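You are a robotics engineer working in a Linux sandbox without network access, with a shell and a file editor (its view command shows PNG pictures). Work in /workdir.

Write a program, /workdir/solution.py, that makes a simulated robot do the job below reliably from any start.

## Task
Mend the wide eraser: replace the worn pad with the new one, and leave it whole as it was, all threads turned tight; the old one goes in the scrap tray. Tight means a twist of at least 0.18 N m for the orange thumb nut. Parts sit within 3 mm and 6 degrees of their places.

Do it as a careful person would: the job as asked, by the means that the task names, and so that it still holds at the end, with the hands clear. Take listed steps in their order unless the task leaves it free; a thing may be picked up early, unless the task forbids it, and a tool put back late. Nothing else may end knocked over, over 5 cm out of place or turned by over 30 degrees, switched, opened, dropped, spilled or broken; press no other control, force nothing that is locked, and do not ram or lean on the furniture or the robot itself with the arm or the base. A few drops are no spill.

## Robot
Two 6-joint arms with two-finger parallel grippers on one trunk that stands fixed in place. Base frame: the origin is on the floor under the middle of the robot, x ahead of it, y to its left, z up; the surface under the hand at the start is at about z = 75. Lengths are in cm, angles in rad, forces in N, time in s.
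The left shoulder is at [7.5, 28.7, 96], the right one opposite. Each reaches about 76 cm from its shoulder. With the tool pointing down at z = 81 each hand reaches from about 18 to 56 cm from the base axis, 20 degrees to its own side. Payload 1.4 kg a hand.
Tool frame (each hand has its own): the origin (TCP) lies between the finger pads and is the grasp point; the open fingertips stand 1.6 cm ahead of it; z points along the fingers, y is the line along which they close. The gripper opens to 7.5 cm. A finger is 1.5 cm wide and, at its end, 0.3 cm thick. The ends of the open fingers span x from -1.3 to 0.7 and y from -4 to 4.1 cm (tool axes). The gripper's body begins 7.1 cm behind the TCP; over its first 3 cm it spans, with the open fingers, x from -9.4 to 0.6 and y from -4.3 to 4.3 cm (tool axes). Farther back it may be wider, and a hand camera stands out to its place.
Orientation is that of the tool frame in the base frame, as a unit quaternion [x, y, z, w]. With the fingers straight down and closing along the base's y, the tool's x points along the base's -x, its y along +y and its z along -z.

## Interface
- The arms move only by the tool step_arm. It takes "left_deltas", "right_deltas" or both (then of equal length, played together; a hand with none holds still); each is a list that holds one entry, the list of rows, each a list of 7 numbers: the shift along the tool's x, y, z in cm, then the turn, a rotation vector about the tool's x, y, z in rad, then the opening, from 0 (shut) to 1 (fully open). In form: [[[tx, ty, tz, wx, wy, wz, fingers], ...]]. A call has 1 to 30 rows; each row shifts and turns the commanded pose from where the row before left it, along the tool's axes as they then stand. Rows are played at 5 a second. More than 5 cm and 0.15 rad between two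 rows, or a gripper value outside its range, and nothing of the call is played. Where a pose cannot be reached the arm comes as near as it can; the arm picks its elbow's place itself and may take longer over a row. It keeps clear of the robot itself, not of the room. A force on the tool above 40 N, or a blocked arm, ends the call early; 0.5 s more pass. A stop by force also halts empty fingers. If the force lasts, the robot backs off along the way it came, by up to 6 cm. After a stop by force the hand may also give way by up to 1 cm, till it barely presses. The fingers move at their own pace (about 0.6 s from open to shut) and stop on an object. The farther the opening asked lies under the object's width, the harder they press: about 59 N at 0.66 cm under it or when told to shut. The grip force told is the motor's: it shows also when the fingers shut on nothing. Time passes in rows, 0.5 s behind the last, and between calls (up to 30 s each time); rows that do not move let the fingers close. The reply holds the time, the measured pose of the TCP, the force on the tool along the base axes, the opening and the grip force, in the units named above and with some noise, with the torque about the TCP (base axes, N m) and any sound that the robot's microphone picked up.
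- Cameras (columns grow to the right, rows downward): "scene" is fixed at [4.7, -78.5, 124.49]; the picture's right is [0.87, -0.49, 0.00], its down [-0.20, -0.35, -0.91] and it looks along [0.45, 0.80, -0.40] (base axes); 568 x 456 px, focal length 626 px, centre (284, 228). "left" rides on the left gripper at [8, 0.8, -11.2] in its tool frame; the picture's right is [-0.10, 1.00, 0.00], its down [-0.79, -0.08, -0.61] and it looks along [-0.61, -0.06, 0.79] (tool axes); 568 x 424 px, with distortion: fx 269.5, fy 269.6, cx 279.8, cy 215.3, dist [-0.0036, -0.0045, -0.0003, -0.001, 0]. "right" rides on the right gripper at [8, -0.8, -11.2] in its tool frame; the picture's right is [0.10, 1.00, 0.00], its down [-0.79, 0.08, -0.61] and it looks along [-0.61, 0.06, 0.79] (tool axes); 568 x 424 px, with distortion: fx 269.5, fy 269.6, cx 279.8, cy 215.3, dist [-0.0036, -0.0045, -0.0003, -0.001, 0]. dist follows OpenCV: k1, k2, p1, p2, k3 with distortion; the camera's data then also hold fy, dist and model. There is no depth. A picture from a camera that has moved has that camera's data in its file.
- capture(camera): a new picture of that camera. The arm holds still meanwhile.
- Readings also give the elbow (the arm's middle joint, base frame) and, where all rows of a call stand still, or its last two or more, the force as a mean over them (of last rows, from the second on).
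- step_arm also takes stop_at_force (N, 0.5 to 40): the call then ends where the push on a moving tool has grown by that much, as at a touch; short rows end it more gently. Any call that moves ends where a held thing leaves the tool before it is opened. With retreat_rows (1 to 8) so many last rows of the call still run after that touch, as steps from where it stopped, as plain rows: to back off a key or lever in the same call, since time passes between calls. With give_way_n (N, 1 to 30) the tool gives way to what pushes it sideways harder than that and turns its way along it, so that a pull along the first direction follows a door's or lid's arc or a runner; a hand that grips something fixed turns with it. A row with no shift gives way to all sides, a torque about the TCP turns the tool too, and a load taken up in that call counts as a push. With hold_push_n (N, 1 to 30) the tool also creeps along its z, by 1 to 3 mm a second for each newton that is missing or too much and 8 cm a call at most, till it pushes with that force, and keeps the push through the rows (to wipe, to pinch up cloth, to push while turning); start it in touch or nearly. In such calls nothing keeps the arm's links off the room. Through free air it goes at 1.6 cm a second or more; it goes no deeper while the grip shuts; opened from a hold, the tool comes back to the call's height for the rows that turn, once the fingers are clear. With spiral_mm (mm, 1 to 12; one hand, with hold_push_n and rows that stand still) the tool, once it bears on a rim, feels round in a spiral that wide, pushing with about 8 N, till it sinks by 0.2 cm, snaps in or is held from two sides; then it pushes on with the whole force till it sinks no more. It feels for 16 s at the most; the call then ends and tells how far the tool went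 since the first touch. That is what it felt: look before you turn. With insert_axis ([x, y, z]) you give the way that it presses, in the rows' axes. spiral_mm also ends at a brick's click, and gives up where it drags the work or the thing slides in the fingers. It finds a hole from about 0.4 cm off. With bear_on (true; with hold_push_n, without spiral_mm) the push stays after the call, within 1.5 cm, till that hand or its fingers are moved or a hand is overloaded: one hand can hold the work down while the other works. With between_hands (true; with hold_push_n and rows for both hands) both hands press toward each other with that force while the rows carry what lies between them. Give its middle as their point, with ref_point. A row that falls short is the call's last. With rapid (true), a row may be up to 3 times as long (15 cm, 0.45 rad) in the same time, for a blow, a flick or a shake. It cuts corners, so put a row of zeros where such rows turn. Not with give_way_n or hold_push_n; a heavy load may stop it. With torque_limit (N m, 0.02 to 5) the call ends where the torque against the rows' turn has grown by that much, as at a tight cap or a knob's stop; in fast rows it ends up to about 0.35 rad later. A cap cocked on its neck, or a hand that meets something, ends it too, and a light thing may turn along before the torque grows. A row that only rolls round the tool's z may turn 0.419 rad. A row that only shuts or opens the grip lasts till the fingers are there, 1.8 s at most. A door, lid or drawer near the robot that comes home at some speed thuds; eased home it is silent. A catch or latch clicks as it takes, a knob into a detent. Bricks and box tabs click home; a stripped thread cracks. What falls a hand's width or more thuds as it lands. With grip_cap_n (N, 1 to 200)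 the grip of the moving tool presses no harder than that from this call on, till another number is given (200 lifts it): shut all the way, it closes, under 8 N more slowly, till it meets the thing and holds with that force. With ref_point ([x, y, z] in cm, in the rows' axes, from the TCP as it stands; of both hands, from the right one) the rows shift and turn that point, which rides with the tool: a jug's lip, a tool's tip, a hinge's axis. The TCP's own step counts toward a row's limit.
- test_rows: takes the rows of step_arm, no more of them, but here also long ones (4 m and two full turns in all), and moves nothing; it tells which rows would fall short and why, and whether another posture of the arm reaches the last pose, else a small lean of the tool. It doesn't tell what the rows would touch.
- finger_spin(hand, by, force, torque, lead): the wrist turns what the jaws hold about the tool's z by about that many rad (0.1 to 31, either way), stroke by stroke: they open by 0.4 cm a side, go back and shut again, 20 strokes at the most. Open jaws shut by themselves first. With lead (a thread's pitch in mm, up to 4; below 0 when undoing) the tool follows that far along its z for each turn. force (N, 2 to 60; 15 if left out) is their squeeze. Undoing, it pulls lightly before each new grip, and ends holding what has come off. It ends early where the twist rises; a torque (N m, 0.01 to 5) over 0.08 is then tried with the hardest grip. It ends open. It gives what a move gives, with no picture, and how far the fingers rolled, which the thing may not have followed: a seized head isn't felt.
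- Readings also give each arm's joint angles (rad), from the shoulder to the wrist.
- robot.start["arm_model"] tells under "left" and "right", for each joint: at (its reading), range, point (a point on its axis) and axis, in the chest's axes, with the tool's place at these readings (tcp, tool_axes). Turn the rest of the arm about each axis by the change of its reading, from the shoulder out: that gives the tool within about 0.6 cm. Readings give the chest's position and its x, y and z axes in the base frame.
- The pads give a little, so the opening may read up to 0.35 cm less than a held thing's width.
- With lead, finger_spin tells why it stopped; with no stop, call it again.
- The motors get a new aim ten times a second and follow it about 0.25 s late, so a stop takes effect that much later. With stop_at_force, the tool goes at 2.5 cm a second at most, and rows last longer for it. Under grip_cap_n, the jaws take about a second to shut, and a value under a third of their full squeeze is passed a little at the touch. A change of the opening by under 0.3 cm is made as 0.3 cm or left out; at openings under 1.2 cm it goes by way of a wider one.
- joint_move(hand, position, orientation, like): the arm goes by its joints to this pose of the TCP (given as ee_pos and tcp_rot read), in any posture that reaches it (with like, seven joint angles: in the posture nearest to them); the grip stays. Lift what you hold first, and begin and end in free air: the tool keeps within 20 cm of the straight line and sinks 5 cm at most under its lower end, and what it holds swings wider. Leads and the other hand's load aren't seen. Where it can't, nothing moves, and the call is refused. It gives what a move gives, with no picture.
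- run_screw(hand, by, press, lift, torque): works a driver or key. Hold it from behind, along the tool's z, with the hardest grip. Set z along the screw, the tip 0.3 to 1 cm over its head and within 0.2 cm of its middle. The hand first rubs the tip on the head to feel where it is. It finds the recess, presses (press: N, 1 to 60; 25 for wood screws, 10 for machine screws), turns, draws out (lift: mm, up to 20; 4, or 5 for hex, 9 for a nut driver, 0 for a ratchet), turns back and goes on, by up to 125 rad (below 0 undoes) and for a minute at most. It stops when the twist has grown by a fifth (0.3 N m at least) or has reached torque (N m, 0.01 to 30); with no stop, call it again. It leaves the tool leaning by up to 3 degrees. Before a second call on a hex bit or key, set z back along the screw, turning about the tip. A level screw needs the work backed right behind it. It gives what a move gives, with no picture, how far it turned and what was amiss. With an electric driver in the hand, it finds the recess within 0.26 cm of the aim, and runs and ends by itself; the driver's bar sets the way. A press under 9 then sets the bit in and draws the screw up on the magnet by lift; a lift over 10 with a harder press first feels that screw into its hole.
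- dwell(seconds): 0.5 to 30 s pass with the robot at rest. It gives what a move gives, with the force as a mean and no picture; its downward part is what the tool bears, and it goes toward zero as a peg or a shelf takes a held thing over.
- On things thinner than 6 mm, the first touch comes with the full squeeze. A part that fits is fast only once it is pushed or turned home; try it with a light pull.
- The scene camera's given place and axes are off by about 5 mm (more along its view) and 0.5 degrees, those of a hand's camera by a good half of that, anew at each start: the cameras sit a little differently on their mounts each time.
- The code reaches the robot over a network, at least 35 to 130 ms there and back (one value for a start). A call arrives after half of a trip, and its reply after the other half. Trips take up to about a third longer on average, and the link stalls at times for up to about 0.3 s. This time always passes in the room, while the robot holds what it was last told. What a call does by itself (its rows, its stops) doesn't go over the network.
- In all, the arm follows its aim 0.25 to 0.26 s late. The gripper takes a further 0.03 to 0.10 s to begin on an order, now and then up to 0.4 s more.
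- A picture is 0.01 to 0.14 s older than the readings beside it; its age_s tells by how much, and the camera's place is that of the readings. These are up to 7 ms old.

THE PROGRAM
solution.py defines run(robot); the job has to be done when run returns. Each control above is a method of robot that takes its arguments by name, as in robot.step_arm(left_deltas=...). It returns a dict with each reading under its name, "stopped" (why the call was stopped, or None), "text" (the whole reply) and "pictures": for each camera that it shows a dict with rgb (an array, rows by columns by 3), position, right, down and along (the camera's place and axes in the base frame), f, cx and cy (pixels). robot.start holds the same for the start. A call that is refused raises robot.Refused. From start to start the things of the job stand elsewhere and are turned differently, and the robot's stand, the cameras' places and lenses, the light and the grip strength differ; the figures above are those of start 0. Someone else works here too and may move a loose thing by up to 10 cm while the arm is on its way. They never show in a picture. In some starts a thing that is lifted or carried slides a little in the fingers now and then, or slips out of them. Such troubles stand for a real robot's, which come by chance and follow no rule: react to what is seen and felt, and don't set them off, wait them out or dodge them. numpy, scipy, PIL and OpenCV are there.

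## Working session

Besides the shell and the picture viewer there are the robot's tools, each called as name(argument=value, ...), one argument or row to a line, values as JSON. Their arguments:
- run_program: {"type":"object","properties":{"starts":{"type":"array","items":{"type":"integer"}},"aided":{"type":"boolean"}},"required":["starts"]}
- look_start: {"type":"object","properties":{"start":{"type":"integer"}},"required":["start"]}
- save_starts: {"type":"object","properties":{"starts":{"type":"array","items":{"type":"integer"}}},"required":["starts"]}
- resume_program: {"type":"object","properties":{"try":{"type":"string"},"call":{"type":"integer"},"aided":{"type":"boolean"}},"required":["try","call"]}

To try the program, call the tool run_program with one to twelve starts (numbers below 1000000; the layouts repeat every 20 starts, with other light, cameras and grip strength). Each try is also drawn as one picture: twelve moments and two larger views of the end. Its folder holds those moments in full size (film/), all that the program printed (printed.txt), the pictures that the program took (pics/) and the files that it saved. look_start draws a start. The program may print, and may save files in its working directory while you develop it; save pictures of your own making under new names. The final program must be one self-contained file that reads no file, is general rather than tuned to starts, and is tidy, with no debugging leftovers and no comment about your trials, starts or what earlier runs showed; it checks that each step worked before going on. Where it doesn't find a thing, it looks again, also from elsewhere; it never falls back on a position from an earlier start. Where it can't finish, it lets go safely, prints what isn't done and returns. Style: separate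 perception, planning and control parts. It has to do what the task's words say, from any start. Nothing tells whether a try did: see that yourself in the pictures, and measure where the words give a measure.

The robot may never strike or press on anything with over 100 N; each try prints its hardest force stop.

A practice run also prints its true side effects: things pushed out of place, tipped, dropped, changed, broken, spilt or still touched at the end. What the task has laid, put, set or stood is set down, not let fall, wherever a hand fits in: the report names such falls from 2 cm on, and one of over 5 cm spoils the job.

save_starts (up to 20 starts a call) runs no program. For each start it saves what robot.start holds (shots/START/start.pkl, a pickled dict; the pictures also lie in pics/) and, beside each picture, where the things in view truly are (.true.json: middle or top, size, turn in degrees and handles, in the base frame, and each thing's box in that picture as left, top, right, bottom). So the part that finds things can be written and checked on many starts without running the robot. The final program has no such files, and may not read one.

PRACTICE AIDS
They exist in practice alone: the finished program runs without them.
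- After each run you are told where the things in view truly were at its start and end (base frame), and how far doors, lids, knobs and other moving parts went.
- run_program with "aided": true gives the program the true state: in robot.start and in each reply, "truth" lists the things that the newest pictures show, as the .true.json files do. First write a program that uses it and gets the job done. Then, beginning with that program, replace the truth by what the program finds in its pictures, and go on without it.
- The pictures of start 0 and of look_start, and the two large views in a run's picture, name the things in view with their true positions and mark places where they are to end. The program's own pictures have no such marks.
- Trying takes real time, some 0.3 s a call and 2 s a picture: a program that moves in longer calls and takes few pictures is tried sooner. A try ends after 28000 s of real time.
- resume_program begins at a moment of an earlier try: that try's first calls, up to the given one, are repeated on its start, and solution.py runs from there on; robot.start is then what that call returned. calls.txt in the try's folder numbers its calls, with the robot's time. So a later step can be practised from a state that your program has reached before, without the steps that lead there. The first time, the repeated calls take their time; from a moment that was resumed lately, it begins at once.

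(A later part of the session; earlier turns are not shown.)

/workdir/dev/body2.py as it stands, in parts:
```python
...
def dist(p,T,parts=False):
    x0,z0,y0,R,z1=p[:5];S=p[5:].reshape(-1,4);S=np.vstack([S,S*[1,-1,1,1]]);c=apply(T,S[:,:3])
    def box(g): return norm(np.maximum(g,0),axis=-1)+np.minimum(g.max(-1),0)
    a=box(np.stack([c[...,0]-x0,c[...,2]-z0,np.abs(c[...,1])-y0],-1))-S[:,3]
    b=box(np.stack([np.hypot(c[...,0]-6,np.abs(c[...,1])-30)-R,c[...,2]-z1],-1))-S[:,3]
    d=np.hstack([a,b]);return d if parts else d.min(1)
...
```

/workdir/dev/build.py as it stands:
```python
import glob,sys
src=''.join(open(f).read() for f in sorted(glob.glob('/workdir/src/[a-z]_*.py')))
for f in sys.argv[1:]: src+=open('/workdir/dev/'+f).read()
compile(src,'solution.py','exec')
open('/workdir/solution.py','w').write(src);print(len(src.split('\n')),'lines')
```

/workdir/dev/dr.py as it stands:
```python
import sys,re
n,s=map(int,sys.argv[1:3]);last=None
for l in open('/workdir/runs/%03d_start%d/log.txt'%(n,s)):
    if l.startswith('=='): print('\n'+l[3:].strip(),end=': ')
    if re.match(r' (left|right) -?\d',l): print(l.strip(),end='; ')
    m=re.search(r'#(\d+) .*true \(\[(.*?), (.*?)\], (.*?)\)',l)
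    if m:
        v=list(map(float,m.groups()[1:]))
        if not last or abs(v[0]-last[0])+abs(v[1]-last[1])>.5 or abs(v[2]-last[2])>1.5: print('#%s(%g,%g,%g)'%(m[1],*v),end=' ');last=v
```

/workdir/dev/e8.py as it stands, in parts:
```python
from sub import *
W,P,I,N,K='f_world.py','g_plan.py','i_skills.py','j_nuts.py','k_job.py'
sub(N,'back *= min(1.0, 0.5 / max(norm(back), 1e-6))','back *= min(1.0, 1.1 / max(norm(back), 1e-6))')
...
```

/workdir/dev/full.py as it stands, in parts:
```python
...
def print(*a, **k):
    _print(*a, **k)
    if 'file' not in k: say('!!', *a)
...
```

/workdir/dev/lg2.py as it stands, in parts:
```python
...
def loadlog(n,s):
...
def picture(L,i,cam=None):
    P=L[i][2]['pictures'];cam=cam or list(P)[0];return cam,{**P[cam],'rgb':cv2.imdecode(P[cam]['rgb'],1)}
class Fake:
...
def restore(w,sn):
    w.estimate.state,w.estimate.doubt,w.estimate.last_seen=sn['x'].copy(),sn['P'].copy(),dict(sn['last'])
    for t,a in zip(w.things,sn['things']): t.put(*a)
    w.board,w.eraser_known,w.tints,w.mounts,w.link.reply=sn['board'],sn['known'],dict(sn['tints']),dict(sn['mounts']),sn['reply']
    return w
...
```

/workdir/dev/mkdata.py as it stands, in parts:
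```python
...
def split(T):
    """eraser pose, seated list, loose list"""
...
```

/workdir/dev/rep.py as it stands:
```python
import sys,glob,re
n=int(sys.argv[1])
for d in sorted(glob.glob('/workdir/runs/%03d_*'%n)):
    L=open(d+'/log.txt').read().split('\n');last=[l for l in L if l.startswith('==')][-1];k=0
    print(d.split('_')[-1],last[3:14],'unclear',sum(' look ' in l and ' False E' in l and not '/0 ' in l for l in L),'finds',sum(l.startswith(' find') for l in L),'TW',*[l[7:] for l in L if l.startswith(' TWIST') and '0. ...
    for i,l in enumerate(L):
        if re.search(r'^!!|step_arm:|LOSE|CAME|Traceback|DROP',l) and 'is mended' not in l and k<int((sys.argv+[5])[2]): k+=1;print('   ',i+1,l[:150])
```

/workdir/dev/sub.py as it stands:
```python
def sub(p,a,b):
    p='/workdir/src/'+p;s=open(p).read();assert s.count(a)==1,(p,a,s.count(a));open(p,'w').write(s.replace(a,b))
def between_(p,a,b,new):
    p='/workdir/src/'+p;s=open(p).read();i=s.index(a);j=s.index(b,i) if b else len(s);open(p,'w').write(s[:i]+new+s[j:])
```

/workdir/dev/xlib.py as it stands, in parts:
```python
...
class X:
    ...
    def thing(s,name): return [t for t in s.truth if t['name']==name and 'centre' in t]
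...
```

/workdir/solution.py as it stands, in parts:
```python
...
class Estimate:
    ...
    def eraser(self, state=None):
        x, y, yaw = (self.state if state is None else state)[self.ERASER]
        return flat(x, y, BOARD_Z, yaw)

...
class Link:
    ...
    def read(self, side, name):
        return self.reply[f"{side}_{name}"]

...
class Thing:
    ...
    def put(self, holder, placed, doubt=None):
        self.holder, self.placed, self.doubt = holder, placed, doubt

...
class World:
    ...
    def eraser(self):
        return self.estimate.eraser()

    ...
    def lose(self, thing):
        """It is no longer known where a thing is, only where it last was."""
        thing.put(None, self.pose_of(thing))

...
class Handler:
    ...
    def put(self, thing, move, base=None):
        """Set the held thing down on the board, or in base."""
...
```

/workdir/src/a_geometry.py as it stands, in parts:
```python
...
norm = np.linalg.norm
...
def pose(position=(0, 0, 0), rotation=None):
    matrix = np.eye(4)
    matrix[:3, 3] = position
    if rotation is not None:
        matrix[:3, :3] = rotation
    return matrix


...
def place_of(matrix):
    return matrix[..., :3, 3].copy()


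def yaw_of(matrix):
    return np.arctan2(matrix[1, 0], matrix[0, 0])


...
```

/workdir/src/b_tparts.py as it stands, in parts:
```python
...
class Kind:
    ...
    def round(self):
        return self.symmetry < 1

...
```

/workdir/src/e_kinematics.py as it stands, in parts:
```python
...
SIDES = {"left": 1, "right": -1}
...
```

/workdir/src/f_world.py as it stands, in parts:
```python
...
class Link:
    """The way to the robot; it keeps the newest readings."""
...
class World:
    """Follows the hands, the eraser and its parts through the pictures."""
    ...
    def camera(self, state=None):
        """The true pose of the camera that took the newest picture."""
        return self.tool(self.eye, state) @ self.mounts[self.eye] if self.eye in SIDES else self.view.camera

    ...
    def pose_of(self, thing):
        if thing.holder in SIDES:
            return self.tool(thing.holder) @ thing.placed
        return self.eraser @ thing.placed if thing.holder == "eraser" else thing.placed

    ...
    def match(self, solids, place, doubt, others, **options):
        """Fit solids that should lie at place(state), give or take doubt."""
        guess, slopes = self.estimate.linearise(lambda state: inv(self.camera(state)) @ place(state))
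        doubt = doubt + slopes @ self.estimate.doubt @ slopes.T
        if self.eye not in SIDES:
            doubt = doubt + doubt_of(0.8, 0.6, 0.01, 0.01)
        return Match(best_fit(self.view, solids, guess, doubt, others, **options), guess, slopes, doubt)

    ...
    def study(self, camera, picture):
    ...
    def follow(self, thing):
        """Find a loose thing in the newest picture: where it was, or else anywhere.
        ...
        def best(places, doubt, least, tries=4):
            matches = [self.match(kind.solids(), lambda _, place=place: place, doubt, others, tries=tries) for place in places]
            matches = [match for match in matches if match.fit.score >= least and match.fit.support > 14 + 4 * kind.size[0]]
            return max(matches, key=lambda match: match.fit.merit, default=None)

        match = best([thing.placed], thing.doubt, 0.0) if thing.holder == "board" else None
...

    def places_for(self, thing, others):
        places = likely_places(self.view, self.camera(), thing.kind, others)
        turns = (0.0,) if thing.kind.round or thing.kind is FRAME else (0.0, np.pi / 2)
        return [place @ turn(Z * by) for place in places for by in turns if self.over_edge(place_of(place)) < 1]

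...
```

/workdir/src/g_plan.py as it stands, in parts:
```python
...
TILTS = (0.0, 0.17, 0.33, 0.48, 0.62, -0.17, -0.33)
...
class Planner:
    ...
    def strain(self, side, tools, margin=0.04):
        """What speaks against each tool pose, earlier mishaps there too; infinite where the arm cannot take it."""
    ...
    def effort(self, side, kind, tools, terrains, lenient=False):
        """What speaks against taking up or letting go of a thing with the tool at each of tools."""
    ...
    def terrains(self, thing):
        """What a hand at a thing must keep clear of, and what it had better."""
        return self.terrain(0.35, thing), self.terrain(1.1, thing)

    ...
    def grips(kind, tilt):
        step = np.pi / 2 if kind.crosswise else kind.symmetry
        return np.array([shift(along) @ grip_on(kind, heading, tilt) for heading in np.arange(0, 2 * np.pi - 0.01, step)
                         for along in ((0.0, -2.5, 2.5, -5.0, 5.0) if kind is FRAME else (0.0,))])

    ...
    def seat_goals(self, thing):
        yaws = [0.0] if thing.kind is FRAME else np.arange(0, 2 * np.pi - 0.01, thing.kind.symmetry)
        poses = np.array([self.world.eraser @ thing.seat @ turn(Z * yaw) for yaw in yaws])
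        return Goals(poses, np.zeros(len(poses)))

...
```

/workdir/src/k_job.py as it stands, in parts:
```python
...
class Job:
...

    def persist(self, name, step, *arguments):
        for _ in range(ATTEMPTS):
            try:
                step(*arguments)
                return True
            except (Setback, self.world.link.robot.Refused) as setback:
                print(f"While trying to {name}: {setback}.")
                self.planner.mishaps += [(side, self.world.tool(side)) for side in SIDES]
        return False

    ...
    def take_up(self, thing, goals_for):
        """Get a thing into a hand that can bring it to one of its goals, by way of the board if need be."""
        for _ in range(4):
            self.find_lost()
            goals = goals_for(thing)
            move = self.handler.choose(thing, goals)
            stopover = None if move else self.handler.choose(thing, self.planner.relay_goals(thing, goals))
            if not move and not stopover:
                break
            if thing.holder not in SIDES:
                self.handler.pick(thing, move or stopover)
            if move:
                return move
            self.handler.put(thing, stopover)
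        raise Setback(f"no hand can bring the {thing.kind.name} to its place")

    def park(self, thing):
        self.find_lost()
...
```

run_program(
  starts=[48,55,49,50,42,43,44,45,46,47,52,54],
  aided=true,
)

```text
start 48: the program ran to its end; ended at 1202 s after 716 calls; force stops 0; side effects: none; picture: runs/024_start48/film.png
truly, at the start (base frame, cm): wide eraser body middle [48.6, -7.8, 78.8], turned -77.0 degrees; outer felt pad middle [47.5, -3.2, 79.6], turned -77.0 degrees; new pad middle [36.4, 21.0, 77.4], turned -156.0 degrees; outer felt pad middle [49.7, -12.4, 79.6], turned -77.0 degrees; pad frame middle [48.6, -7.8, 78.9], turned -77.0 degrees; thick brass washer middle [46.3, 2.0, 79.7], turned -77.0 degrees; thick brass washer middle [50.9, -17.5, 79.7], turned -77.0 degrees; orange thumb nut middle [46.3, 2.0, 80.8], turned -77.0 degrees; orange thumb nut middle [50.9, -17.5, 80.8], turned -77.0 degrees; worn pad middle [48.6, -7.8, 79.6], turned -77.0 degrees; scrap tray top [44.0, -34.0, 76.3], turned -90.0 degrees; scrap tray middle [44.0, -34.0, 77.4], turned -90.0 degrees; mending board middle [41.0, -6.9, 75.4], turned -90.0 degrees; small whiteboard middle [62.6, 49.3, 75.4], turned -87.0 degrees
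truly, at the end (base frame, cm): wide eraser body middle [47.7, -8.3, 78.8], turned -77.0 degrees; outer felt pad middle [46.6, -3.7, 79.6], turned -77.0 degrees; new pad middle [47.7, -8.2, 79.6], turned 103.0 degrees; outer felt pad middle [48.8, -12.8, 79.6], turned -77.0 degrees; pad frame middle [47.8, -8.2, 78.9], turned -77.0 degrees; thick brass washer middle [45.4, 1.4, 79.7], turned 43.0 degrees; thick brass washer middle [50.0, -18.0, 79.7], turned -77.0 degrees; orange thumb nut middle [45.4, 1.5, 80.8], turned -5.0 degrees; orange thumb nut middle [50.0, -18.0, 80.8], turned 7.0 degrees; worn pad middle [44.1, -33.9, 77.8], turned 0.0 degrees; scrap tray top [43.9, -33.9, 76.3], turned -90.0 degrees; scrap tray middle [43.9, -33.9, 77.4], turned -90.0 degrees; mending board middle [41.0, -6.9, 75.4], turned -90.0 degrees
While trying to take off the frame: a thing lies elsewhere than was planned for.
While trying to seat the new pad: a thing lies elsewhere than was planned for.
The eraser is mended.

start 55: the program ran to its end; ended at 1021 s after 600 calls; force stops 0; side effects: none; picture: runs/024_start55/film.png
truly, at the start (base frame, cm): wide eraser body middle [40.3, -6.2, 78.8], turned -36.0 degrees; outer felt pad middle [36.5, -3.4, 79.6], turned -36.0 degrees; new pad middle [40.2, 13.0, 77.4], turned -88.0 degrees; outer felt pad middle [44.1, -9.0, 79.6], turned -36.0 degrees; pad frame middle [40.3, -6.2, 78.9], turned -36.0 degrees; thick brass washer middle [32.2, -0.3, 79.7], turned -36.0 degrees; thick brass washer middle [48.3, -12.2, 79.7], turned -36.0 degrees; orange thumb nut middle [32.2, -0.3, 80.8], turned -36.0 degrees; orange thumb nut middle [48.3, -12.2, 80.8], turned -36.0 degrees; worn pad middle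 [40.3, -6.2, 79.6], turned -36.0 degrees; scrap tray top [47.6, -25.9, 76.3], turned -77.0 degrees; mending board middle [38.7, -0.2, 75.4], turned -77.0 degrees; scrap tray middle [47.6, -25.9, 77.4], turned -77.0 degrees
truly, at the end (base frame, cm): wide eraser body middle [40.0, -7.1, 78.8], turned -34.0 degrees; outer felt pad middle [36.1, -4.4, 79.6], turned -34.0 degrees; new pad middle [40.0, -7.1, 79.6], turned -34.0 degrees; outer felt pad middle [43.8, -9.7, 79.6], turned -34.0 degrees; pad frame middle [40.0, -7.1, 78.9], turned -34.0 degrees; thick brass washer middle [31.7, -1.5, 79.7], turned -10.0 degrees; thick brass washer middle [48.3, -12.7, 79.7], turned 70.0 degrees; orange thumb nut middle [31.7, -1.4, 80.8], turned 39.0 degrees; orange thumb nut middle [48.2, -12.7, 80.8], turned 61.0 degrees; worn pad middle [48.1, -25.9, 77.8], turned 13.0 degrees; scrap tray top [47.6, -25.9, 76.3], turned -77.0 degrees; scrap tray middle [47.6, -25.9, 77.4], turned -77.0 degrees; small whiteboard middle [47.7, 57.8, 75.4], turned -75.0 degrees
The eraser is mended.

start 49: the program ran to its end; ended at 1151 s after 759 calls; force stops 0; side effects: none; picture: runs/024_start49/film.png
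truly, at the start (base frame, cm): wide eraser body middle [47.2, -6.1, 78.8], turned -128.0 degrees; outer felt pad middle [50.1, -2.4, 79.6], turned -128.0 degrees; new pad middle [61.8, 19.7, 77.4], turned -87.0 degrees; outer felt pad middle [44.3, -9.8, 79.6], turned -128.0 degrees; pad frame middle [47.2, -6.1, 78.9], turned -128.0 degrees; thick brass washer middle [53.4, 1.8, 79.7], turned -128.0 degrees; thick brass washer middle [41.1, -14.0, 79.7], turned -128.0 degrees; orange thumb nut middle [53.4, 1.8, 80.8], turned -128.0 degrees; orange thumb nut middle [41.1, -14.0, 80.8], turned -128.0 degrees; worn pad middle [47.2, -6.1, 79.6], turned -128.0 degrees; scrap tray top [45.7, -34.3, 76.3], turned -98.0 degrees; scrap tray middle [45.7, -34.3, 77.4], turned -98.0 degrees; mending board middle [46.7, -7.2, 75.4], turned -98.0 degrees
truly, at the end (base frame, cm): wide eraser body middle [46.3, -6.2, 78.8], turned -129.0 degrees; outer felt pad middle [49.3, -2.5, 79.6], turned -129.0 degrees; new pad middle [46.3, -6.2, 79.6], turned -128.0 degrees; outer felt pad middle [43.4, -9.8, 79.6], turned -129.0 degrees; pad frame middle [46.3, -6.2, 78.9], turned -129.0 degrees; thick brass washer middle [52.5, 1.7, 79.7], turned -129.0 degrees; thick brass washer middle [40.1, -13.9, 79.7], turned -143.0 degrees; orange thumb nut middle [52.6, 1.6, 80.8], turned -27.0 degrees; orange thumb nut middle [40.1, -14.0, 80.8], turned -56.0 degrees; worn pad middle [46.2, -34.4, 77.8], turned 172.0 degrees; scrap tray top [45.7, -34.3, 76.3], turned -98.0 degrees; scrap tray middle [45.7, -34.3, 77.4], turned -98.0 degrees
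The eraser is mended.

start 50: the program ran to its end; ended at 640 s after 399 calls; force stops 0; side effects: none; picture: runs/024_start50/film.png
truly, at the start (base frame, cm): wide eraser body middle [44.7, 8.5, 78.8], turned -54.0 degrees; outer felt pad middle [41.9, 12.3, 79.6], turned -54.0 degrees; new pad middle [35.7, 39.3, 77.4], turned -103.0 degrees; outer felt pad middle [47.5, 4.7, 79.6], turned -54.0 degrees; pad frame middle [44.7, 8.5, 78.9], turned -54.0 degrees; thick brass washer middle [38.7, 16.6, 79.7], turned -54.0 degrees; thick brass washer middle [50.6, 0.5, 79.7], turned -54.0 degrees; orange thumb nut middle [38.7, 16.6, 80.8], turned -54.0 degrees; orange thumb nut middle [50.6, 0.5, 80.8], turned -54.0 degrees; worn pad middle [44.7, 8.5, 79.6], turned -54.0 degrees; scrap tray top [46.1, -15.0, 76.3], turned -85.0 degrees; mending board middle [40.7, 11.6, 75.4], turned -85.0 degrees; scrap tray middle [46.1, -15.0, 77.4], turned -85.0 degrees; eraser leaflet middle [68.0, 23.3, 88.3], turned -85.0 degrees
truly, at the end (base frame, cm): wide eraser body middle [44.6, 8.7, 78.8], turned -39.0 degrees; outer felt pad middle [41.0, 11.7, 79.6], turned -39.0 degrees; new pad middle [44.6, 8.7, 79.6], turned 141.0 degrees; outer felt pad middle [48.3, 5.7, 79.6], turned -39.0 degrees; pad frame middle [44.6, 8.8, 78.9], turned -39.0 degrees; thick brass washer middle [48.9, 23.1, 76.3], turned 3.0 degrees; thick brass washer middle [46.8, 18.4, 76.3], turned -39.0 degrees; orange thumb nut middle [32.7, 20.7, 76.6], turned 47.0 degrees; worn pad middle [45.2, -15.1, 77.8], turned -57.0 degrees; scrap tray top [45.1, -15.2, 76.3], turned -87.0 degrees; scrap tray middle [45.1, -15.2, 77.4], turned -87.0 degrees; mending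 board middle [40.7, 11.6, 75.4], turned -85.0 degrees
While trying to put the worn pad in the scrap tray: a thing lies elsewhere than was planned for.
While trying to put the worn pad in the scrap tray: the scrap tray is not where it was.
While trying to put on the first washer: a thing lies elsewhere than was planned for.
While trying to put on the first washer: no hand can bring the washer to its place.
While trying to put on the first washer: no hand can bring the washer to its place.
While trying to put on the first washer: no hand can bring the washer to its place.
While trying to put on the first washer: no hand can bring the washer to its place.
While trying to put on the first washer: no hand can bring the washer to its place.
While trying to put on the first washer: no hand can bring the washer to its place.
Not done: put on the first washer; put on the second washer; put on the second nut; tighten the second nut; put on the first nut; tighten the first nut; check the mended eraser

start 42: the program ran to its end; ended at 947 s after 575 calls; force stops 0; side effects: none; picture: runs/024_start42/film.png
truly, at the start (base frame, cm): wide eraser body middle [51.2, 15.6, 78.8], turned -99.0 degrees; outer felt pad middle [52.0, 20.2, 79.6], turned -99.0 degrees; new pad middle [36.5, 15.2, 77.4], turned -64.0 degrees; outer felt pad middle [50.4, 10.9, 79.6], turned -99.0 degrees; pad frame middle [51.2, 15.6, 78.9], turned -99.0 degrees; thick brass washer middle [52.8, 25.4, 79.7], turned -99.0 degrees; thick brass washer middle [49.6, 5.7, 79.7], turned -99.0 degrees; orange thumb nut middle [52.8, 25.4, 80.8], turned -99.0 degrees; orange thumb nut middle [49.6, 5.7, 80.8], turned -99.0 degrees; worn pad middle [51.2, 15.6, 79.6], turned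 -99.0 degrees; scrap tray top [46.7, -10.7, 76.3], turned 59.0 degrees; scrap tray middle [46.7, -10.7, 77.4], turned 59.0 degrees; mending board middle [44.3, 7.1, 75.4], turned -87.0 degrees
truly, at the end (base frame, cm): wide eraser body middle [51.0, 15.8, 78.8], turned -99.0 degrees; outer felt pad middle [51.7, 20.4, 79.6], turned -99.0 degrees; new pad middle [51.0, 15.8, 79.6], turned -99.0 degrees; outer felt pad middle [50.3, 11.2, 79.6], turned -99.0 degrees; pad frame middle [51.0, 15.8, 78.9], turned -99.0 degrees; thick brass washer middle [52.6, 25.7, 79.7], turned -99.0 degrees; thick brass washer middle [49.5, 5.9, 79.7], turned -91.0 degrees; orange thumb nut middle [52.5, 25.6, 80.8], turned -54.0 degrees; orange thumb nut middle [49.5, 5.9, 80.8], turned -19.0 degrees; worn pad middle [46.9, -11.0, 77.8], turned -61.0 degrees; scrap tray top [46.7, -10.7, 76.3], turned 59.0 degrees; scrap tray middle [46.7, -10.7, 77.4], turned 59.0 degrees
The eraser is mended.

start 43: the program ran to its end; ended at 977 s after 564 calls; force stops 0; side effects: none; picture: runs/024_start43/film.png
truly, at the start (base frame, cm): wide eraser body middle [40.1, 4.0, 78.8], turned -111.0 degrees; outer felt pad middle [41.7, 8.4, 79.6], turned -111.0 degrees; new pad middle [44.2, 28.7, 77.4], turned 165.0 degrees; outer felt pad middle [38.4, -0.4, 79.6], turned -111.0 degrees; pad frame middle [40.1, 4.0, 78.9], turned -111.0 degrees; thick brass washer middle [43.6, 13.3, 79.7], turned -111.0 degrees; thick brass washer middle [36.5, -5.3, 79.7], turned -111.0 degrees; orange thumb nut middle [43.6, 13.3, 80.8], turned -111.0 degrees; orange thumb nut middle [36.5, -5.3, 80.8], turned -111.0 degrees; worn pad middle [40.1, 4.0, 79.6], turned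 -111.0 degrees; scrap tray top [35.9, -17.6, 76.3], turned 160.0 degrees; scrap tray middle [35.9, -17.6, 77.4], turned 160.0 degrees; mending board middle [39.6, 1.1, 75.4], turned -103.0 degrees
truly, at the end (base frame, cm): wide eraser body middle [39.9, 4.1, 78.8], turned -110.0 degrees; outer felt pad middle [41.5, 8.5, 79.6], turned -111.0 degrees; new pad middle [39.9, 4.1, 79.6], turned 70.0 degrees; outer felt pad middle [38.2, -0.3, 79.6], turned -111.0 degrees; pad frame middle [39.9, 4.0, 78.9], turned -110.0 degrees; thick brass washer middle [43.4, 13.5, 79.7], turned -91.0 degrees; thick brass washer middle [36.4, -5.3, 79.7], turned -140.0 degrees; orange thumb nut middle [43.4, 13.5, 80.8], turned -15.0 degrees; orange thumb nut middle [36.4, -5.3, 80.8], turned -41.0 degrees; worn pad middle [36.2, -17.2, 77.8], turned -140.0 degrees; scrap tray top [35.9, -17.6, 76.3], turned 160.0 degrees; scrap tray middle [35.9, -17.6, 77.4], turned 160.0 degrees
The eraser is mended.

start 44: the program ran to its end; ended at 1041 s after 636 calls; force stops 0; side effects: none; picture: runs/024_start44/film.png
truly, at the start (base frame, cm): wide eraser body middle [40.4, 9.3, 78.8], turned -102.0 degrees; outer felt pad middle [41.4, 13.9, 79.6], turned -102.0 degrees; new pad middle [30.8, 14.9, 77.4], turned -17.0 degrees; outer felt pad middle [39.4, 4.7, 79.6], turned -102.0 degrees; pad frame middle [40.4, 9.3, 78.9], turned -102.0 degrees; thick brass washer middle [42.5, 19.1, 79.7], turned -102.0 degrees; thick brass washer middle [38.2, -0.5, 79.7], turned -102.0 degrees; orange thumb nut middle [42.5, 19.1, 80.8], turned -102.0 degrees; orange thumb nut middle [38.2, -0.5, 80.8], turned -102.0 degrees; worn pad middle [40.4, 9.3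, 79.6], turned -102.0 degrees; scrap tray top [34.7, -22.8, 76.3], turned -98.0 degrees; mending board middle [35.3, 4.4, 75.4], turned -98.0 degrees; scrap tray middle [34.7, -22.8, 77.4], turned -98.0 degrees; eraser leaflet middle [69.5, 10.7, 88.3], turned -101.0 degrees
truly, at the end (base frame, cm): wide eraser body middle [40.2, 8.8, 78.8], turned -100.0 degrees; outer felt pad middle [41.0, 13.4, 79.6], turned -100.0 degrees; new pad middle [40.2, 8.8, 79.6], turned -100.0 degrees; outer felt pad middle [39.4, 4.2, 79.6], turned -100.0 degrees; pad frame middle [40.2, 8.8, 78.9], turned -100.0 degrees; thick brass washer middle [41.9, 18.7, 79.7], turned -123.0 degrees; thick brass washer middle [38.5, -1.1, 79.7], turned -145.0 degrees; orange thumb nut middle [42.0, 18.6, 80.8], turned 36.0 degrees; orange thumb nut middle [38.5, -1.1, 80.8], turned -33.0 degrees; worn pad middle [35.4, -22.6, 77.8], turned -156.0 degrees; scrap tray top [34.7, -22.8, 76.3], turned -98.0 degrees; scrap tray middle [34.7, -22.8, 77.4], turned -98.0 degrees; mending board middle [35.3, 4.4, 75.4], turned -98.0 degrees
While trying to put on the first washer: the washer slipped out of the fingers.
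The eraser is mended.

start 45: the program ran to its end; ended at 965 s after 591 calls; force stops 0; side effects: none; picture: runs/024_start45/film.png
truly, at the start (base frame, cm): wide eraser body middle [43.3, -7.0, 78.8], turned -93.0 degrees; outer felt pad middle [43.6, -2.3, 79.6], turned -93.0 degrees; new pad middle [30.3, -7.3, 77.4], turned -80.0 degrees; outer felt pad middle [43.1, -11.7, 79.6], turned -93.0 degrees; pad frame middle [43.3, -7.0, 78.9], turned -93.0 degrees; thick brass washer middle [43.8, 3.0, 79.7], turned -93.0 degrees; thick brass washer middle [42.8, -17.0, 79.7], turned -93.0 degrees; orange thumb nut middle [43.8, 3.0, 80.8], turned -93.0 degrees; orange thumb nut middle [42.8, -17.0, 80.8], turned -93.0 degrees; worn pad middle [43.3, -7.0, 79.6], turned -93.0 degrees; scrap tray top [33.6, -35.0, 76.3], turned -102.0 degrees; scrap tray middle [33.6, -35.0, 77.4], turned -102.0 degrees; mending board middle [36.3, -8.0, 75.4], turned -102.0 degrees; small whiteboard middle [68.9, 41.3, 75.4], turned -100.0 degrees
truly, at the end (base frame, cm): wide eraser body middle [42.5, -7.4, 78.8], turned -92.0 degrees; outer felt pad middle [42.6, -2.7, 79.6], turned -91.0 degrees; new pad middle [42.5, -7.4, 79.6], turned -91.0 degrees; outer felt pad middle [42.4, -12.1, 79.6], turned -91.0 degrees; pad frame middle [42.5, -7.4, 78.9], turned -91.0 degrees; thick brass washer middle [42.8, 2.5, 79.7], turned -77.0 degrees; thick brass washer middle [42.3, -17.4, 79.7], turned -92.0 degrees; orange thumb nut middle [42.8, 2.6, 80.8], turned -15.0 degrees; orange thumb nut middle [42.2, -17.4, 80.8], turned 2.0 degrees; worn pad middle [33.8, -35.0, 77.8], turned 168.0 degrees; scrap tray top [33.6, -35.0, 76.3], turned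 -102.0 degrees; scrap tray middle [33.6, -35.0, 77.4], turned -102.0 degrees; mending board middle [36.2, -8.0, 75.4], turned -102.0 degrees
The eraser is mended.

start 46: the program ran to its end; ended at 974 s after 597 calls; force stops 0; side effects: none; picture: runs/024_start46/film.png
truly, at the start (base frame, cm): wide eraser body middle [41.4, 7.8, 78.8], turned -124.0 degrees; outer felt pad middle [44.1, 11.6, 79.6], turned -124.0 degrees; new pad middle [34.5, 34.3, 77.4], turned 144.0 degrees; outer felt pad middle [38.8, 3.9, 79.6], turned -124.0 degrees; pad frame middle [41.4, 7.8, 78.9], turned -124.0 degrees; thick brass washer middle [47.1, 16.0, 79.7], turned -124.0 degrees; thick brass washer middle [35.8, -0.5, 79.7], turned -124.0 degrees; orange thumb nut middle [47.1, 16.0, 80.8], turned -124.0 degrees; orange thumb nut middle [35.8, -0.5, 80.8], turned -124.0 degrees; worn pad middle [41.4, 7.8, 79.6], turned -124.0 degrees; scrap tray top [46.0, -13.9, 76.3], turned -83.0 degrees; mending board middle [39.8, 12.5, 75.4], turned -83.0 degrees; scrap tray middle [46.0, -13.9, 77.4], turned -83.0 degrees
truly, at the end (base frame, cm): wide eraser body middle [41.6, 7.7, 78.8], turned -121.0 degrees; outer felt pad middle [43.9, 11.8, 79.6], turned -121.0 degrees; new pad middle [41.5, 7.7, 79.6], turned 59.0 degrees; outer felt pad middle [39.1, 3.7, 79.6], turned -121.0 degrees; pad frame middle [41.5, 7.8, 78.9], turned -121.0 degrees; thick brass washer middle [46.6, 16.3, 79.7], turned -136.0 degrees; thick brass washer middle [36.4, -0.8, 79.7], turned -120.0 degrees; orange thumb nut middle [46.7, 16.3, 80.8], turned -26.0 degrees; orange thumb nut middle [36.4, -0.8, 80.8], turned -53.0 degrees; worn pad middle [46.5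, -13.9, 77.8], turned -143.0 degrees; scrap tray top [46.0, -13.9, 76.3], turned -83.0 degrees; mending board middle [39.8, 12.5, 75.4], turned -83.0 degrees; scrap tray middle [46.0, -13.9, 77.4], turned -83.0 degrees
While trying to seat the new pad: a thing lies elsewhere than was planned for.
The eraser is mended.

start 47: the program ran to its end; ended at 1010 s after 648 calls; force stops 0; side effects: none; picture: runs/024_start47/film.png
truly, at the start (base frame, cm): wide eraser body middle [26.0, 14.4, 78.8], turned -109.0 degrees; outer felt pad middle [27.5, 18.8, 79.6], turned -109.0 degrees; new pad middle [21.4, 37.1, 77.4], turned 1.0 degrees; outer felt pad middle [24.5, 10.0, 79.6], turned -109.0 degrees; pad frame middle [26.0, 14.4, 78.9], turned -109.0 degrees; thick brass washer middle [29.2, 23.9, 79.7], turned -109.0 degrees; orange thumb nut middle [29.2, 23.9, 80.8], turned -109.0 degrees; orange thumb nut middle [22.8, 4.9, 80.8], turned -109.0 degrees; worn pad middle [26.0, 14.4, 79.6], turned -109.0 degrees; scrap tray top [40.6, -9.5, 76.3], turned -77.0 degrees; scrap tray middle [40.6, -9.5, 77.4], turned -77.0 degrees; mending board middle [31.4, 16.1, 75.4], turned -77.0 degrees; eraser leaflet middle [60.2, 31.1, 88.3], turned -87.0 degrees
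truly, at the end (base frame, cm): wide eraser body middle [25.3, 14.6, 78.8], turned -112.0 degrees; outer felt pad middle [27.1, 18.9, 79.6], turned -112.0 degrees; new pad middle [25.3, 14.6, 79.6], turned -112.0 degrees; outer felt pad middle [23.6, 10.2, 79.6], turned -112.0 degrees; pad frame middle [25.3, 14.6, 78.9], turned -112.0 degrees; thick brass washer middle [29.0, 23.9, 79.7], turned -116.0 degrees; thick brass washer middle [21.6, 5.3, 79.7], turned -112.0 degrees; orange thumb nut middle [29.1, 23.9, 80.8], turned -40.0 degrees; orange thumb nut middle [21.6, 5.3, 80.8], turned -63.0 degrees; worn pad middle [42.1, -9.3, 77.8], turned -137.0 degrees; scrap tray top [40.6, -9.5, 76.3], turned -77.0 degrees; mending board middle [31.4, 16.1, 75.4], turned -77.0 degrees; eraser leaflet middle [60.2, 31.1, 88.3], turned -87.0 degrees; scrap tray middle [40.6, -9.5, 77.4], turned -77.0 degrees; small whiteboard middle [37.9, 73.1, 75.4], turned -74.0 degrees
While trying to put on the second nut: the nut is not where it was.
The eraser is mended.

start 52: the program ran to its end; ended at 1003 s after 624 calls; force stops 0; side effects: none; picture: runs/024_start52/film.png
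truly, at the start (base frame, cm): wide eraser body middle [45.5, 2.1, 78.8], turned -84.0 degrees; outer felt pad middle [45.0, 6.8, 79.6], turned -84.0 degrees; new pad middle [38.3, 20.7, 77.4], turned 72.0 degrees; outer felt pad middle [46.0, -2.6, 79.6], turned -84.0 degrees; pad frame middle [45.5, 2.1, 78.9], turned -84.0 degrees; thick brass washer middle [44.4, 12.0, 79.7], turned -84.0 degrees; thick brass washer middle [46.6, -7.8, 79.7], turned -84.0 degrees; orange thumb nut middle [44.4, 12.0, 80.8], turned -84.0 degrees; orange thumb nut middle [46.6, -7.8, 80.8], turned -84.0 degrees; worn pad middle [45.5, 2.1, 79.6], turned -84.0 degrees; scrap tray top [49.2, -23.4, 76.3], turned -88.0 degrees; mending board middle [45.2, 3.5, 75.4], turned -88.0 degrees; scrap tray middle [49.2, -23.4, 77.4], turned -88.0 degrees
truly, at the end (base frame, cm): wide eraser body middle [45.7, 1.7, 78.8], turned -80.0 degrees; outer felt pad middle [44.8, 6.4, 79.6], turned -80.0 degrees; new pad middle [45.6, 1.7, 79.6], turned 100.0 degrees; outer felt pad middle [46.5, -2.9, 79.6], turned -80.0 degrees; pad frame middle [45.7, 1.7, 78.9], turned -80.0 degrees; thick brass washer middle [43.9, 11.6, 79.7], turned -80.0 degrees; thick brass washer middle [47.4, -8.2, 79.7], turned 59.0 degrees; orange thumb nut middle [43.9, 11.6, 80.8], turned -13.0 degrees; orange thumb nut middle [47.4, -8.1, 80.8], turned -114.0 degrees; worn pad middle [49.5, -23.3, 77.8], turned 2.0 degrees; scrap tray top [49.2, -23.4, 76.3], turned -88.0 degrees; scrap tray middle [49.2, -23.4, 77.4], turned -88.0 degrees
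The eraser is mended.

start 54: the program ran to its end; ended at 937 s after 589 calls; force stops 0; side effects: none; picture: runs/024_start54/film.png
truly, at the start (base frame, cm): wide eraser body middle [29.2, 5.9, 78.8], turned -103.0 degrees; outer felt pad middle [30.3, 10.5, 79.6], turned -103.0 degrees; new pad middle [40.6, 24.7, 77.4], turned -81.0 degrees; outer felt pad middle [28.2, 1.3, 79.6], turned -103.0 degrees; pad frame middle [29.2, 5.9, 78.9], turned -103.0 degrees; thick brass washer middle [31.5, 15.6, 79.7], turned -103.0 degrees; thick brass washer middle [26.9, -3.8, 79.7], turned -103.0 degrees; orange thumb nut middle [31.5, 15.6, 80.8], turned -103.0 degrees; orange thumb nut middle [26.9, -3.8, 80.8], turned -103.0 degrees; worn pad middle [29.2, 5.9, 79.6], turned -103.0 degrees; scrap tray top [31.9, -23.2, 76.3], turned -99.0 degrees; scrap tray middle [31.9, -23.2, 77.4], turned -99.0 degrees; mending board middle [33.0, 3.9, 75.4], turned -99.0 degrees; eraser leaflet middle [64.5, 10.3, 88.3], turned -104.0 degrees; folded paper middle [68.1, -20.9, 75.1], its own corners [[62.4, -16.4, 75.0], [61.4, -23.4, 75.2], [73.6, -25.6, 75.2], [74.7, -18.0, 75.0]], 39% lying open
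truly, at the end (base frame, cm): wide eraser body middle [28.6, 5.7, 78.8], turned -102.0 degrees; outer felt pad middle [29.5, 10.3, 79.6], turned -102.0 degrees; new pad middle [28.5, 5.7, 79.6], turned -102.0 degrees; outer felt pad middle [27.5, 1.1, 79.6], turned -102.0 degrees; pad frame middle [28.5, 5.8, 78.9], turned -102.0 degrees; thick brass washer middle [30.6, 15.5, 79.7], turned 4.0 degrees; thick brass washer middle [26.4, -4.0, 79.7], turned -102.0 degrees; orange thumb nut middle [30.7, 15.5, 80.8], turned -38.0 degrees; orange thumb nut middle [26.4, -4.1, 80.8], turned -21.0 degrees; worn pad middle [32.1, -23.1, 77.8], turned -159.0 degrees; scrap tray top [31.8, -23.2, 76.3], turned -99.0 degrees; scrap tray middle [31.8, -23.2, 77.4], turned -99.0 degrees; mending board middle [33.0, 3.9, 75.4], turned -99.0 degrees
The eraser is mended.
```

```bash
cd /workdir/runs; grep -B2 "!! While" 024_start50/log.txt | grep -v "^--" | cut -c1-210 | head -10; for s in 48 44 46 47; do echo; grep -B1 "!! While" 024_start$s/log.txt | grep -v "^--" | cut -c1-210; done; cd ../dev; ./py dr.py 24 50 | cut -c1-300 | sed -n 4p;  ./py rep.py 24 | grep "^start" | sed 's/.*TW//' | tr '\n' ';'
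```

```text
     held left est [ 47.53 -14.63] rel [ 17.36 -16.07   4.93] yaw -15.1 tilt 0.4 true [47.8, -14.7] yaw -55.0 tilt 1 z 4.7 rel [ 17.21 -16.17]
   follow scrap tray True 0.84/152 0.47/211 0.68/169 | board est [ 45.94 -16.7 ] rel [ 17.41 -18.69   0.  ] yaw 134.6 tilt 0.0 true [46.1, -15.0] yaw -85.0 tilt 0 z 0.0 rel [ 16.08 -17.47]
!! While trying to put the worn pad in the scrap tray: a thing lies elsewhere than was planned for.
   follow scrap tray False 0.15/203 0.35/173 0.35/187 | board est [ 45.94 -16.7 ] rel [ 17.41 -18.69   0.  ] yaw 134.6 tilt 0.0 true [46.1, -15.0] yaw -85.0 tilt 0 z 0.0 rel [ 16.08 -17.47]
   LOSE scrap tray board est [ 45.94 -16.7 ] rel [ 17.41 -18.69   0.  ] yaw 134.6 tilt 0.0 true [46.1, -15.0] yaw -85.0 tilt 0 z 0.0 rel [ 16.08 -17.47]
!! While trying to put the worn pad in the scrap tray: the scrap tray is not where it was.
  #398 t630 look left True E 43.92 8.89 -38.9 true ([44.6, 8.7], -39.0) 0.55/352 0.54/353 0.03/58 0.15/66 0.30/51 cpu 1.4
   follow washer True 0.30/51 0.90/38 0.92/36 | board est [45.91 18.56] rel [-4.52  8.79  0.  ] yaw 30.7 tilt 0.0 true [46.8, 18.4] yaw -39.0 tilt 0 z 0.0 rel [-4.39  8.92]
!! While trying to put on the first washer: a thing lies elsewhere than was planned for.
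!! While trying to put on the first washer: no hand can bring the washer to its place.

  #222 t416 look right True E 48.67 -7.74 -71.8 true ([48.4, -8.3], -72.0) 0.17/393 0.23/398 0.42/484 0.57/488 0.45/508 cpu 3.9
!! While trying to take off the frame: a thing lies elsewhere than was planned for.
   follow new pad True 0.16/79 0.21/65 0.69/109 | board est [42.76 17.55] rel [-25.94   2.37   0.  ] yaw 96.4 tilt 0.0 true [42.5, 17.3] yaw -156.0 tilt 0 z 0.0 rel [-26.23   2.43]
!! While trying to seat the new pad: a thing lies elsewhere than was planned for.

   LOSE washer right est [39.73 -8.84] rel [-17.91  -1.07   1.42] yaw -30.8 tilt 0.1 true [39.5, -9.0] yaw -128.0 tilt 0 z 0.0 rel [-17.8   -1.08]
!! While trying to put on the first washer: the washer slipped out of the fingers.

   follow new pad True 0.31/42 0.28/40 0.66/94 | board est [30.96 39.06] rel [21.73 24.53  0.  ] yaw 84.8 tilt 0.0 true [31.1, 38.9] yaw 145.0 tilt 0 z 0.0 rel [21.68 24.64]
!! While trying to seat the new pad: a thing lies elsewhere than was planned for.

   LOSE nut None est [30.52 30.08] rel [16.44  0.22  0.  ] yaw 31.5 tilt 0.0 true [21.5, 27.2] yaw 23.0 tilt 0 z 0.0 rel [10.96  7.79]
!! While trying to put on the second nut: the nut is not where it was.
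#82 t156 take off the second nut: left 0.33 -1.76..0.64; left 0.33 -1.66..0.54; #119(45.1,9.2,-48) #141(45,9.3,-46) #159(44.9,9,-44) #173(44.8,8.9,-42) #181(44.6,8.7,-40) 
 0.257 0.285; 0.292 0.294; 0.280 0.287; 0.295 0.240; 0.262 0.289; 0.284 0.303; 0.280 0.266; 0.331 0.305;; 0.296 0.324; 0.280 0.275; 0.268 0.305;
```

```bash
cd /workdir/dev; grep -A14 "== .*put on the first washer" /workdir/runs/024_start50/log.txt | cut -c1-230 | head -8; tail -5 /workdir/runs/024_start50/calls.txt | cut -c1-100; cat > u9.py <<'EOF'
from lg2 import *
L,S=loadlog(24,50);w=World(Link(Fake(L)));restore(w,S[('before',398)][0]);w.study(*picture(L,398));t=w.washers[0];print(w.follow(t))
pl=Planner(w);terr=pl.terrains(t);start=w.pose_of(t);G=pl.seat_goals(t)
for side,tilt in itertools.product(SIDES,TILTS[:5]):
    g=pl.grips(t.kind,tilt);print(side,tilt,pl.effort(side,t.kind,start@g,terr).min().round(1),pl.strain(side,start@g).min().round(1),pl.effort(side,t.kind,G.poses@g[0],terr).min().round(1))
for x in w.things: print(x.kind.name,x.holder,place_of(w.pose_of(x)).round(1),round(np.degrees(yaw_of(w.pose_of(x)))))
EOF
./py u9.py
```

```text
== #390 t618 put on the first washer
 pick washer left tilt 0.00 hd -0.68 goal [36.09 15.12 79.3 ]
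  #394 t624 look left True E 43.91 8.89 -38.8 true ([44.6, 8.7], -39.0) 0.58/445 cpu 0.3
   follow washer True 0.58/445 0.85/74 | board est [40.38 20.91] rel [-10.28   7.15   0.  ] yaw 30.6 tilt 0.0 true [41.2, 20.8] yaw -9.0 tilt 0 z 0.0 rel [-10.26   7.26]
   follow washer True 0.15/66 0.30/51 0.90/38 | board est [45.91 18.56] rel [-4.52  8.78  0.  ] yaw 30.7 tilt 0.0 true [46.8, 18.4] yaw -39.0 tilt 0 z 0.0 rel [-4.39  8.92]
  #398 t630 look left True E 43.92 8.89 -38.9 true ([44.6, 8.7], -39.0) 0.55/352 0.54/353 0.03/58 0.15/66 0.30/51 cpu 1.4
   follow washer True 0.30/51 0.90/38 0.92/36 | board est [45.91 18.56] rel [-4.52  8.79  0.  ] yaw 30.7 tilt 0.0 true [46.8, 18.4] yaw -39.0 tilt 0 z 0.0 rel [-4.39  8.92]
!! While trying to put on the first washer: a thing lies elsewhere than was planned for.
395 627.2 s step_arm
396 628.8 s step_arm
397 630.4 s step_arm
398 630.5 s capture
399 640.3 s step_arm
True
left 0.0 inf 0.1 0.1
left 0.17 inf 0.0 0.1
left 0.33 inf 0.0 0.1
left 0.48 inf 0.0 0.1
left 0.62 inf 0.0 0.2
right 0.0 inf inf inf
right 0.17 inf inf inf
right 0.33 inf inf 0.7
right 0.48 inf inf 0.3
right 0.62 inf 0.1 0.2
nut board [31.7 20.8 75.9] -48
nut board [50.5 14.5 75.9] -38
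washer board [45.9 18.6 75.9] -8
washer board [46.2 18.7 75.9] -38
new pad eraser [40.3 11.8 78.1] -39
new pad eraser [47.6  5.9 78.1] -39
frame eraser [43.9  8.9 78.5] -39
worn pad board [ 44.9 -14.8  76.3] -56
new pad eraser [43.9  8.9 78.1] -39
scrap tray board [ 44.9 -14.8  75.9] 94
```

```bash
cd /workdir/dev; cat > e9.py <<'EOF'
from sub import *
W='f_world.py'
sub(W,'''            matches = [match for match in matches if match.fit.score >= least and match.fit.support > 14 + 4 * kind.size[0]]
''','''            matches = [match for match in matches if match.fit.score >= least and match.fit.support > 14 + 4 * kind.size[0]
                       and not self.has_twin_at(thing, self.camera() @ match.fit.placed)]
''')
sub(W,'''    def places_for(self, thing, others):''','''    def has_twin_at(self, thing, placed):
        """Whether another thing of the same shape is known to lie at a pose."""
        twins = [other for other in self.things if other is not thing and other.holder and other.kind.size == thing.kind.size]
        return any(norm(place_of(self.pose_of(twin)) - place_of(placed)) < 0.75 * thing.kind.size[0] for twin in twins)

    def places_for(self, thing, others):''')
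EOF
./py e9.py; ./py u9.py | sed -n '1,2p;14,15p'; grep -B12 "#222 t416" /workdir/runs/024_start48/log.txt | grep -E "look|pick" | cut -c1-170
```

```text
False
left 0.0 0.1 0.0 0.1
washer None [40.4 20.9 75.9] -8
washer board [46.2 18.7 75.9] -38
  #210 t392 look left True E 50.82 -6.22 -70.4 true ([48.4, -8.3], -72.0) 0.67/160 cpu 0.2
 picked o 2.10 left est [47.05  2.76] rel [-9.73 -0.53  6.83] yaw 0.2 tilt 0.9 true [45.0, 0.8] yaw -72.0 tilt 1 z 6.9 rel [-9.71 -0.42]
  #212 t397 look left False E 50.82 -6.22 -70.4 true ([48.4, -8.3], -72.0) 0.02/46 0.56/61 0.56/61 0.18/89 cpu 1.3
  #216 t403 look left False E 50.82 -6.22 -70.4 true ([48.4, -8.3], -72.0) 0.01/51 cpu 0.4
 pick frame right tilt 0.00 hd 1.91 goal [ 42.85 -10.23  75.9 ]
  #222 t416 look right True E 48.67 -7.74 -71.8 true ([48.4, -8.3], -72.0) 0.17/393 0.23/398 0.42/484 0.57/488 0.45/508 cpu 3.9
```

```bash
cd /workdir/dev; cat > u13.py <<'EOF'
import re,glob,sys,math
for f in sorted(sum((glob.glob('/workdir/runs/%s_*/log.txt'%r) for r in sys.argv[1:]),[])):
    last=None;out=[]
    for l in open(f):
        m=re.match(r'  #(\d+) t\d+ look (\w+) (\w+) E (\S+) (\S+) \S+ true \(\[(\S+), (\S+)\].*?\) (.*) cpu',l)
        if m and m[3]=='True':
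            e=(float(m[4])-float(m[6]),float(m[5])-float(m[7]))
            if last and math.dist(e,last)>1.0 and int(m[1])>15: out.append('#%s %s err %.1f,%.1f [%s]'%(m[1],m[2][0],*e,m[8]))
            last=e
    if out: print(f[14:26],*out,sep='\n  ')
EOF
./py u13.py 021 022 023 024
```

```text
024_start48/
  #192 l err 2.5,1.8 [0.09/381 0.25/297 0.49/366 0.78/354 0.45/375]
  #222 r err 0.3,0.6 [0.17/393 0.23/398 0.42/484 0.57/488 0.45/508]
  #281 l err 2.2,1.5 [0.01/137 0.12/142 0.42/294 0.38/340 0.45/310]
  #352 r err 0.4,0.7 [0.28/688 0.33/681 0.72/662 0.26/648 0.20/660]
```

```bash
cd /workdir/dev; cat > e10.py <<'EOF'
from sub import *
K='k_job.py'
sub(K,'''            self.handler.put(thing, stopover)
        raise Setback''','''            self.handler.put(thing, stopover)
        if thing.holder == "board":
            self.world.lose(thing)
        raise Setback''')
sub(K,'''    def persist(self, name, step, *arguments):
''','''    def persist(self, name, step, *arguments):
        """Try a step several times; a refused call or a fit that breaks down is a setback like any other."""
''')
sub(K,'except (Setback, self.world.link.robot.Refused) as setback','except (Setback, self.world.link.robot.Refused, ValueError) as setback')
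EOF
./py e10.py; ./py dry.py 10 16; ./py build.py; cat > lint.py <<'EOF'
import ast,re,collections
s=open('/workdir/solution.py').read();t=ast.parse(s);c=collections.Counter(re.findall(r'\w+',s));names=set()
for n in ast.walk(t):
    if isinstance(n,(ast.FunctionDef,ast.ClassDef)): names.add(n.name)
    if isinstance(n,ast.Name) and isinstance(n.ctx,ast.Store): names.add(n.id)
    if isinstance(n,ast.Attribute) and isinstance(n.ctx,ast.Store): names.add(n.attr)
    if isinstance(n,ast.alias): names.add(n.asname or n.name)
print('unused',[n for n in names if c[n]<2])
for f in ast.walk(t):
    if isinstance(f,ast.FunctionDef):
        st={n.id for n in ast.walk(f) if isinstance(n,ast.Name) and isinstance(n.ctx,ast.Store)}|{a.arg for a in f.args.args};ld={n.id for n in ast.walk(f) if isinstance(n,ast.Name) and isinstance(n.ctx,ast.Load)}
        if st-ld-{'_','self'}: print(f.name,st-ld-{'_','self'})
print('longest',max(map(len,s.split('\n'))),[l for l in s.split('\n') if re.search(r'truth|open\(|pickle|trial|debug|TODO|print\(',l)])
print([l for l in s.split('\n') if '#' in l and '====' not in l])
EOF
./py lint.py; head -32 /workdir/solution.py; rm -rf /workdir/src_024; cp -r /workdir/src /workdir/src_024; df -h /workdir | tail -1
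```

```text
The eraser is mended.
10 t 760 calls 385 pics 161 cpu 11
The eraser is mended.
16 t 776 calls 395 pics 165 cpu 10
2260 lines
unused []
outline {'eye'}
longest 142 ['def footprint(kind, yaw):', '    shapes = [footprint(kind, yaw) for yaw in yaws]', '        print("Not done: " + "; ".join(step[0] for step in steps) if steps else "The eraser is mended.")', '                print(f"While trying to {name}: {setback}.")']
['# Geometry: poses are 4 x 4 matrices, lengths are in cm and angles in rad', '# Perception: solids, their outlines and what they hide', '# Perception: the things of the job, each with its origin in the middle of its underside', '# Perception: pictures and their colours', "# Perception: fitting a shape's outline to a picture", '# Perception: searching a picture for a thing', '# Perception: where the hands truly are', '# Perception: what is known of the room', '# Planning: room for the hands', '# Planning: which hand does what, and along which way', '# Control: one arm', '# Control: looking for things, taking them up and putting them down', '# Control: turning the nuts', '# The job']
import copy
import functools
import itertools
import re
from dataclasses import dataclass

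import cv2
import numpy as np
from scipy.optimize import linprog
from scipy.spatial import ConvexHull
from scipy.spatial.transform import Rotation

# ======================================================================================
# Geometry: poses are 4 x 4 matrices, lengths are in cm and angles in rad
# ======================================================================================

X, Y, Z = np.eye(3)
inv = np.linalg.inv
norm = np.linalg.norm


def unit(v):
    return v / np.maximum(norm(v, axis=-1, keepdims=True), 1e-12)


def dot(a, b):
    return (a * b).sum(axis=-1)


def wrap(angle, period=2 * np.pi):
    return (angle + period / 2) % period - period / 2

/dev/vda        252G  8.9G   73G  11% /
```

```bash
cd /workdir/dev; python3 - <<'EOF'
p='/workdir/src/a_geometry.py';s=open(p).read()
open(p,'w').write('''"""Mends the wide eraser.

The thumb nuts, washers and frame come off and are laid on the board, the worn pad goes into the
scrap tray, the new pad takes its place, and the eraser is built up again with both nuts tight.
Things and hands are located by fitting the parts' outlines to the cameras' pictures.
"""
'''+s.lstrip('\n'))
EOF
cat build.py; ./py build.py; head -8 /workdir/solution.py; tail -4 /workdir/solution.py; md5sum /workdir/solution.py
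```

```text
import glob,sys
src=''.join(open(f).read() for f in sorted(glob.glob('/workdir/src/[a-z]_*.py')))
for f in sys.argv[1:]: src+=open('/workdir/dev/'+f).read()
compile(src,'solution.py','exec')
open('/workdir/solution.py','w').write(src);print(len(src.split('\n')),'lines')
2266 lines
"""Mends the wide eraser.

The thumb nuts, washers and frame come off and are laid on the board, the worn pad goes into the
scrap tray, the new pad takes its place, and the eraser is built up again with both nuts tight.
Things and hands are located by fitting the parts' outlines to the cameras' pictures.
"""
import copy
import functools


def run(robot):
    Job(robot).run()
db52e0684c16a75b50c2d957f2452a24  /workdir/solution.py
```

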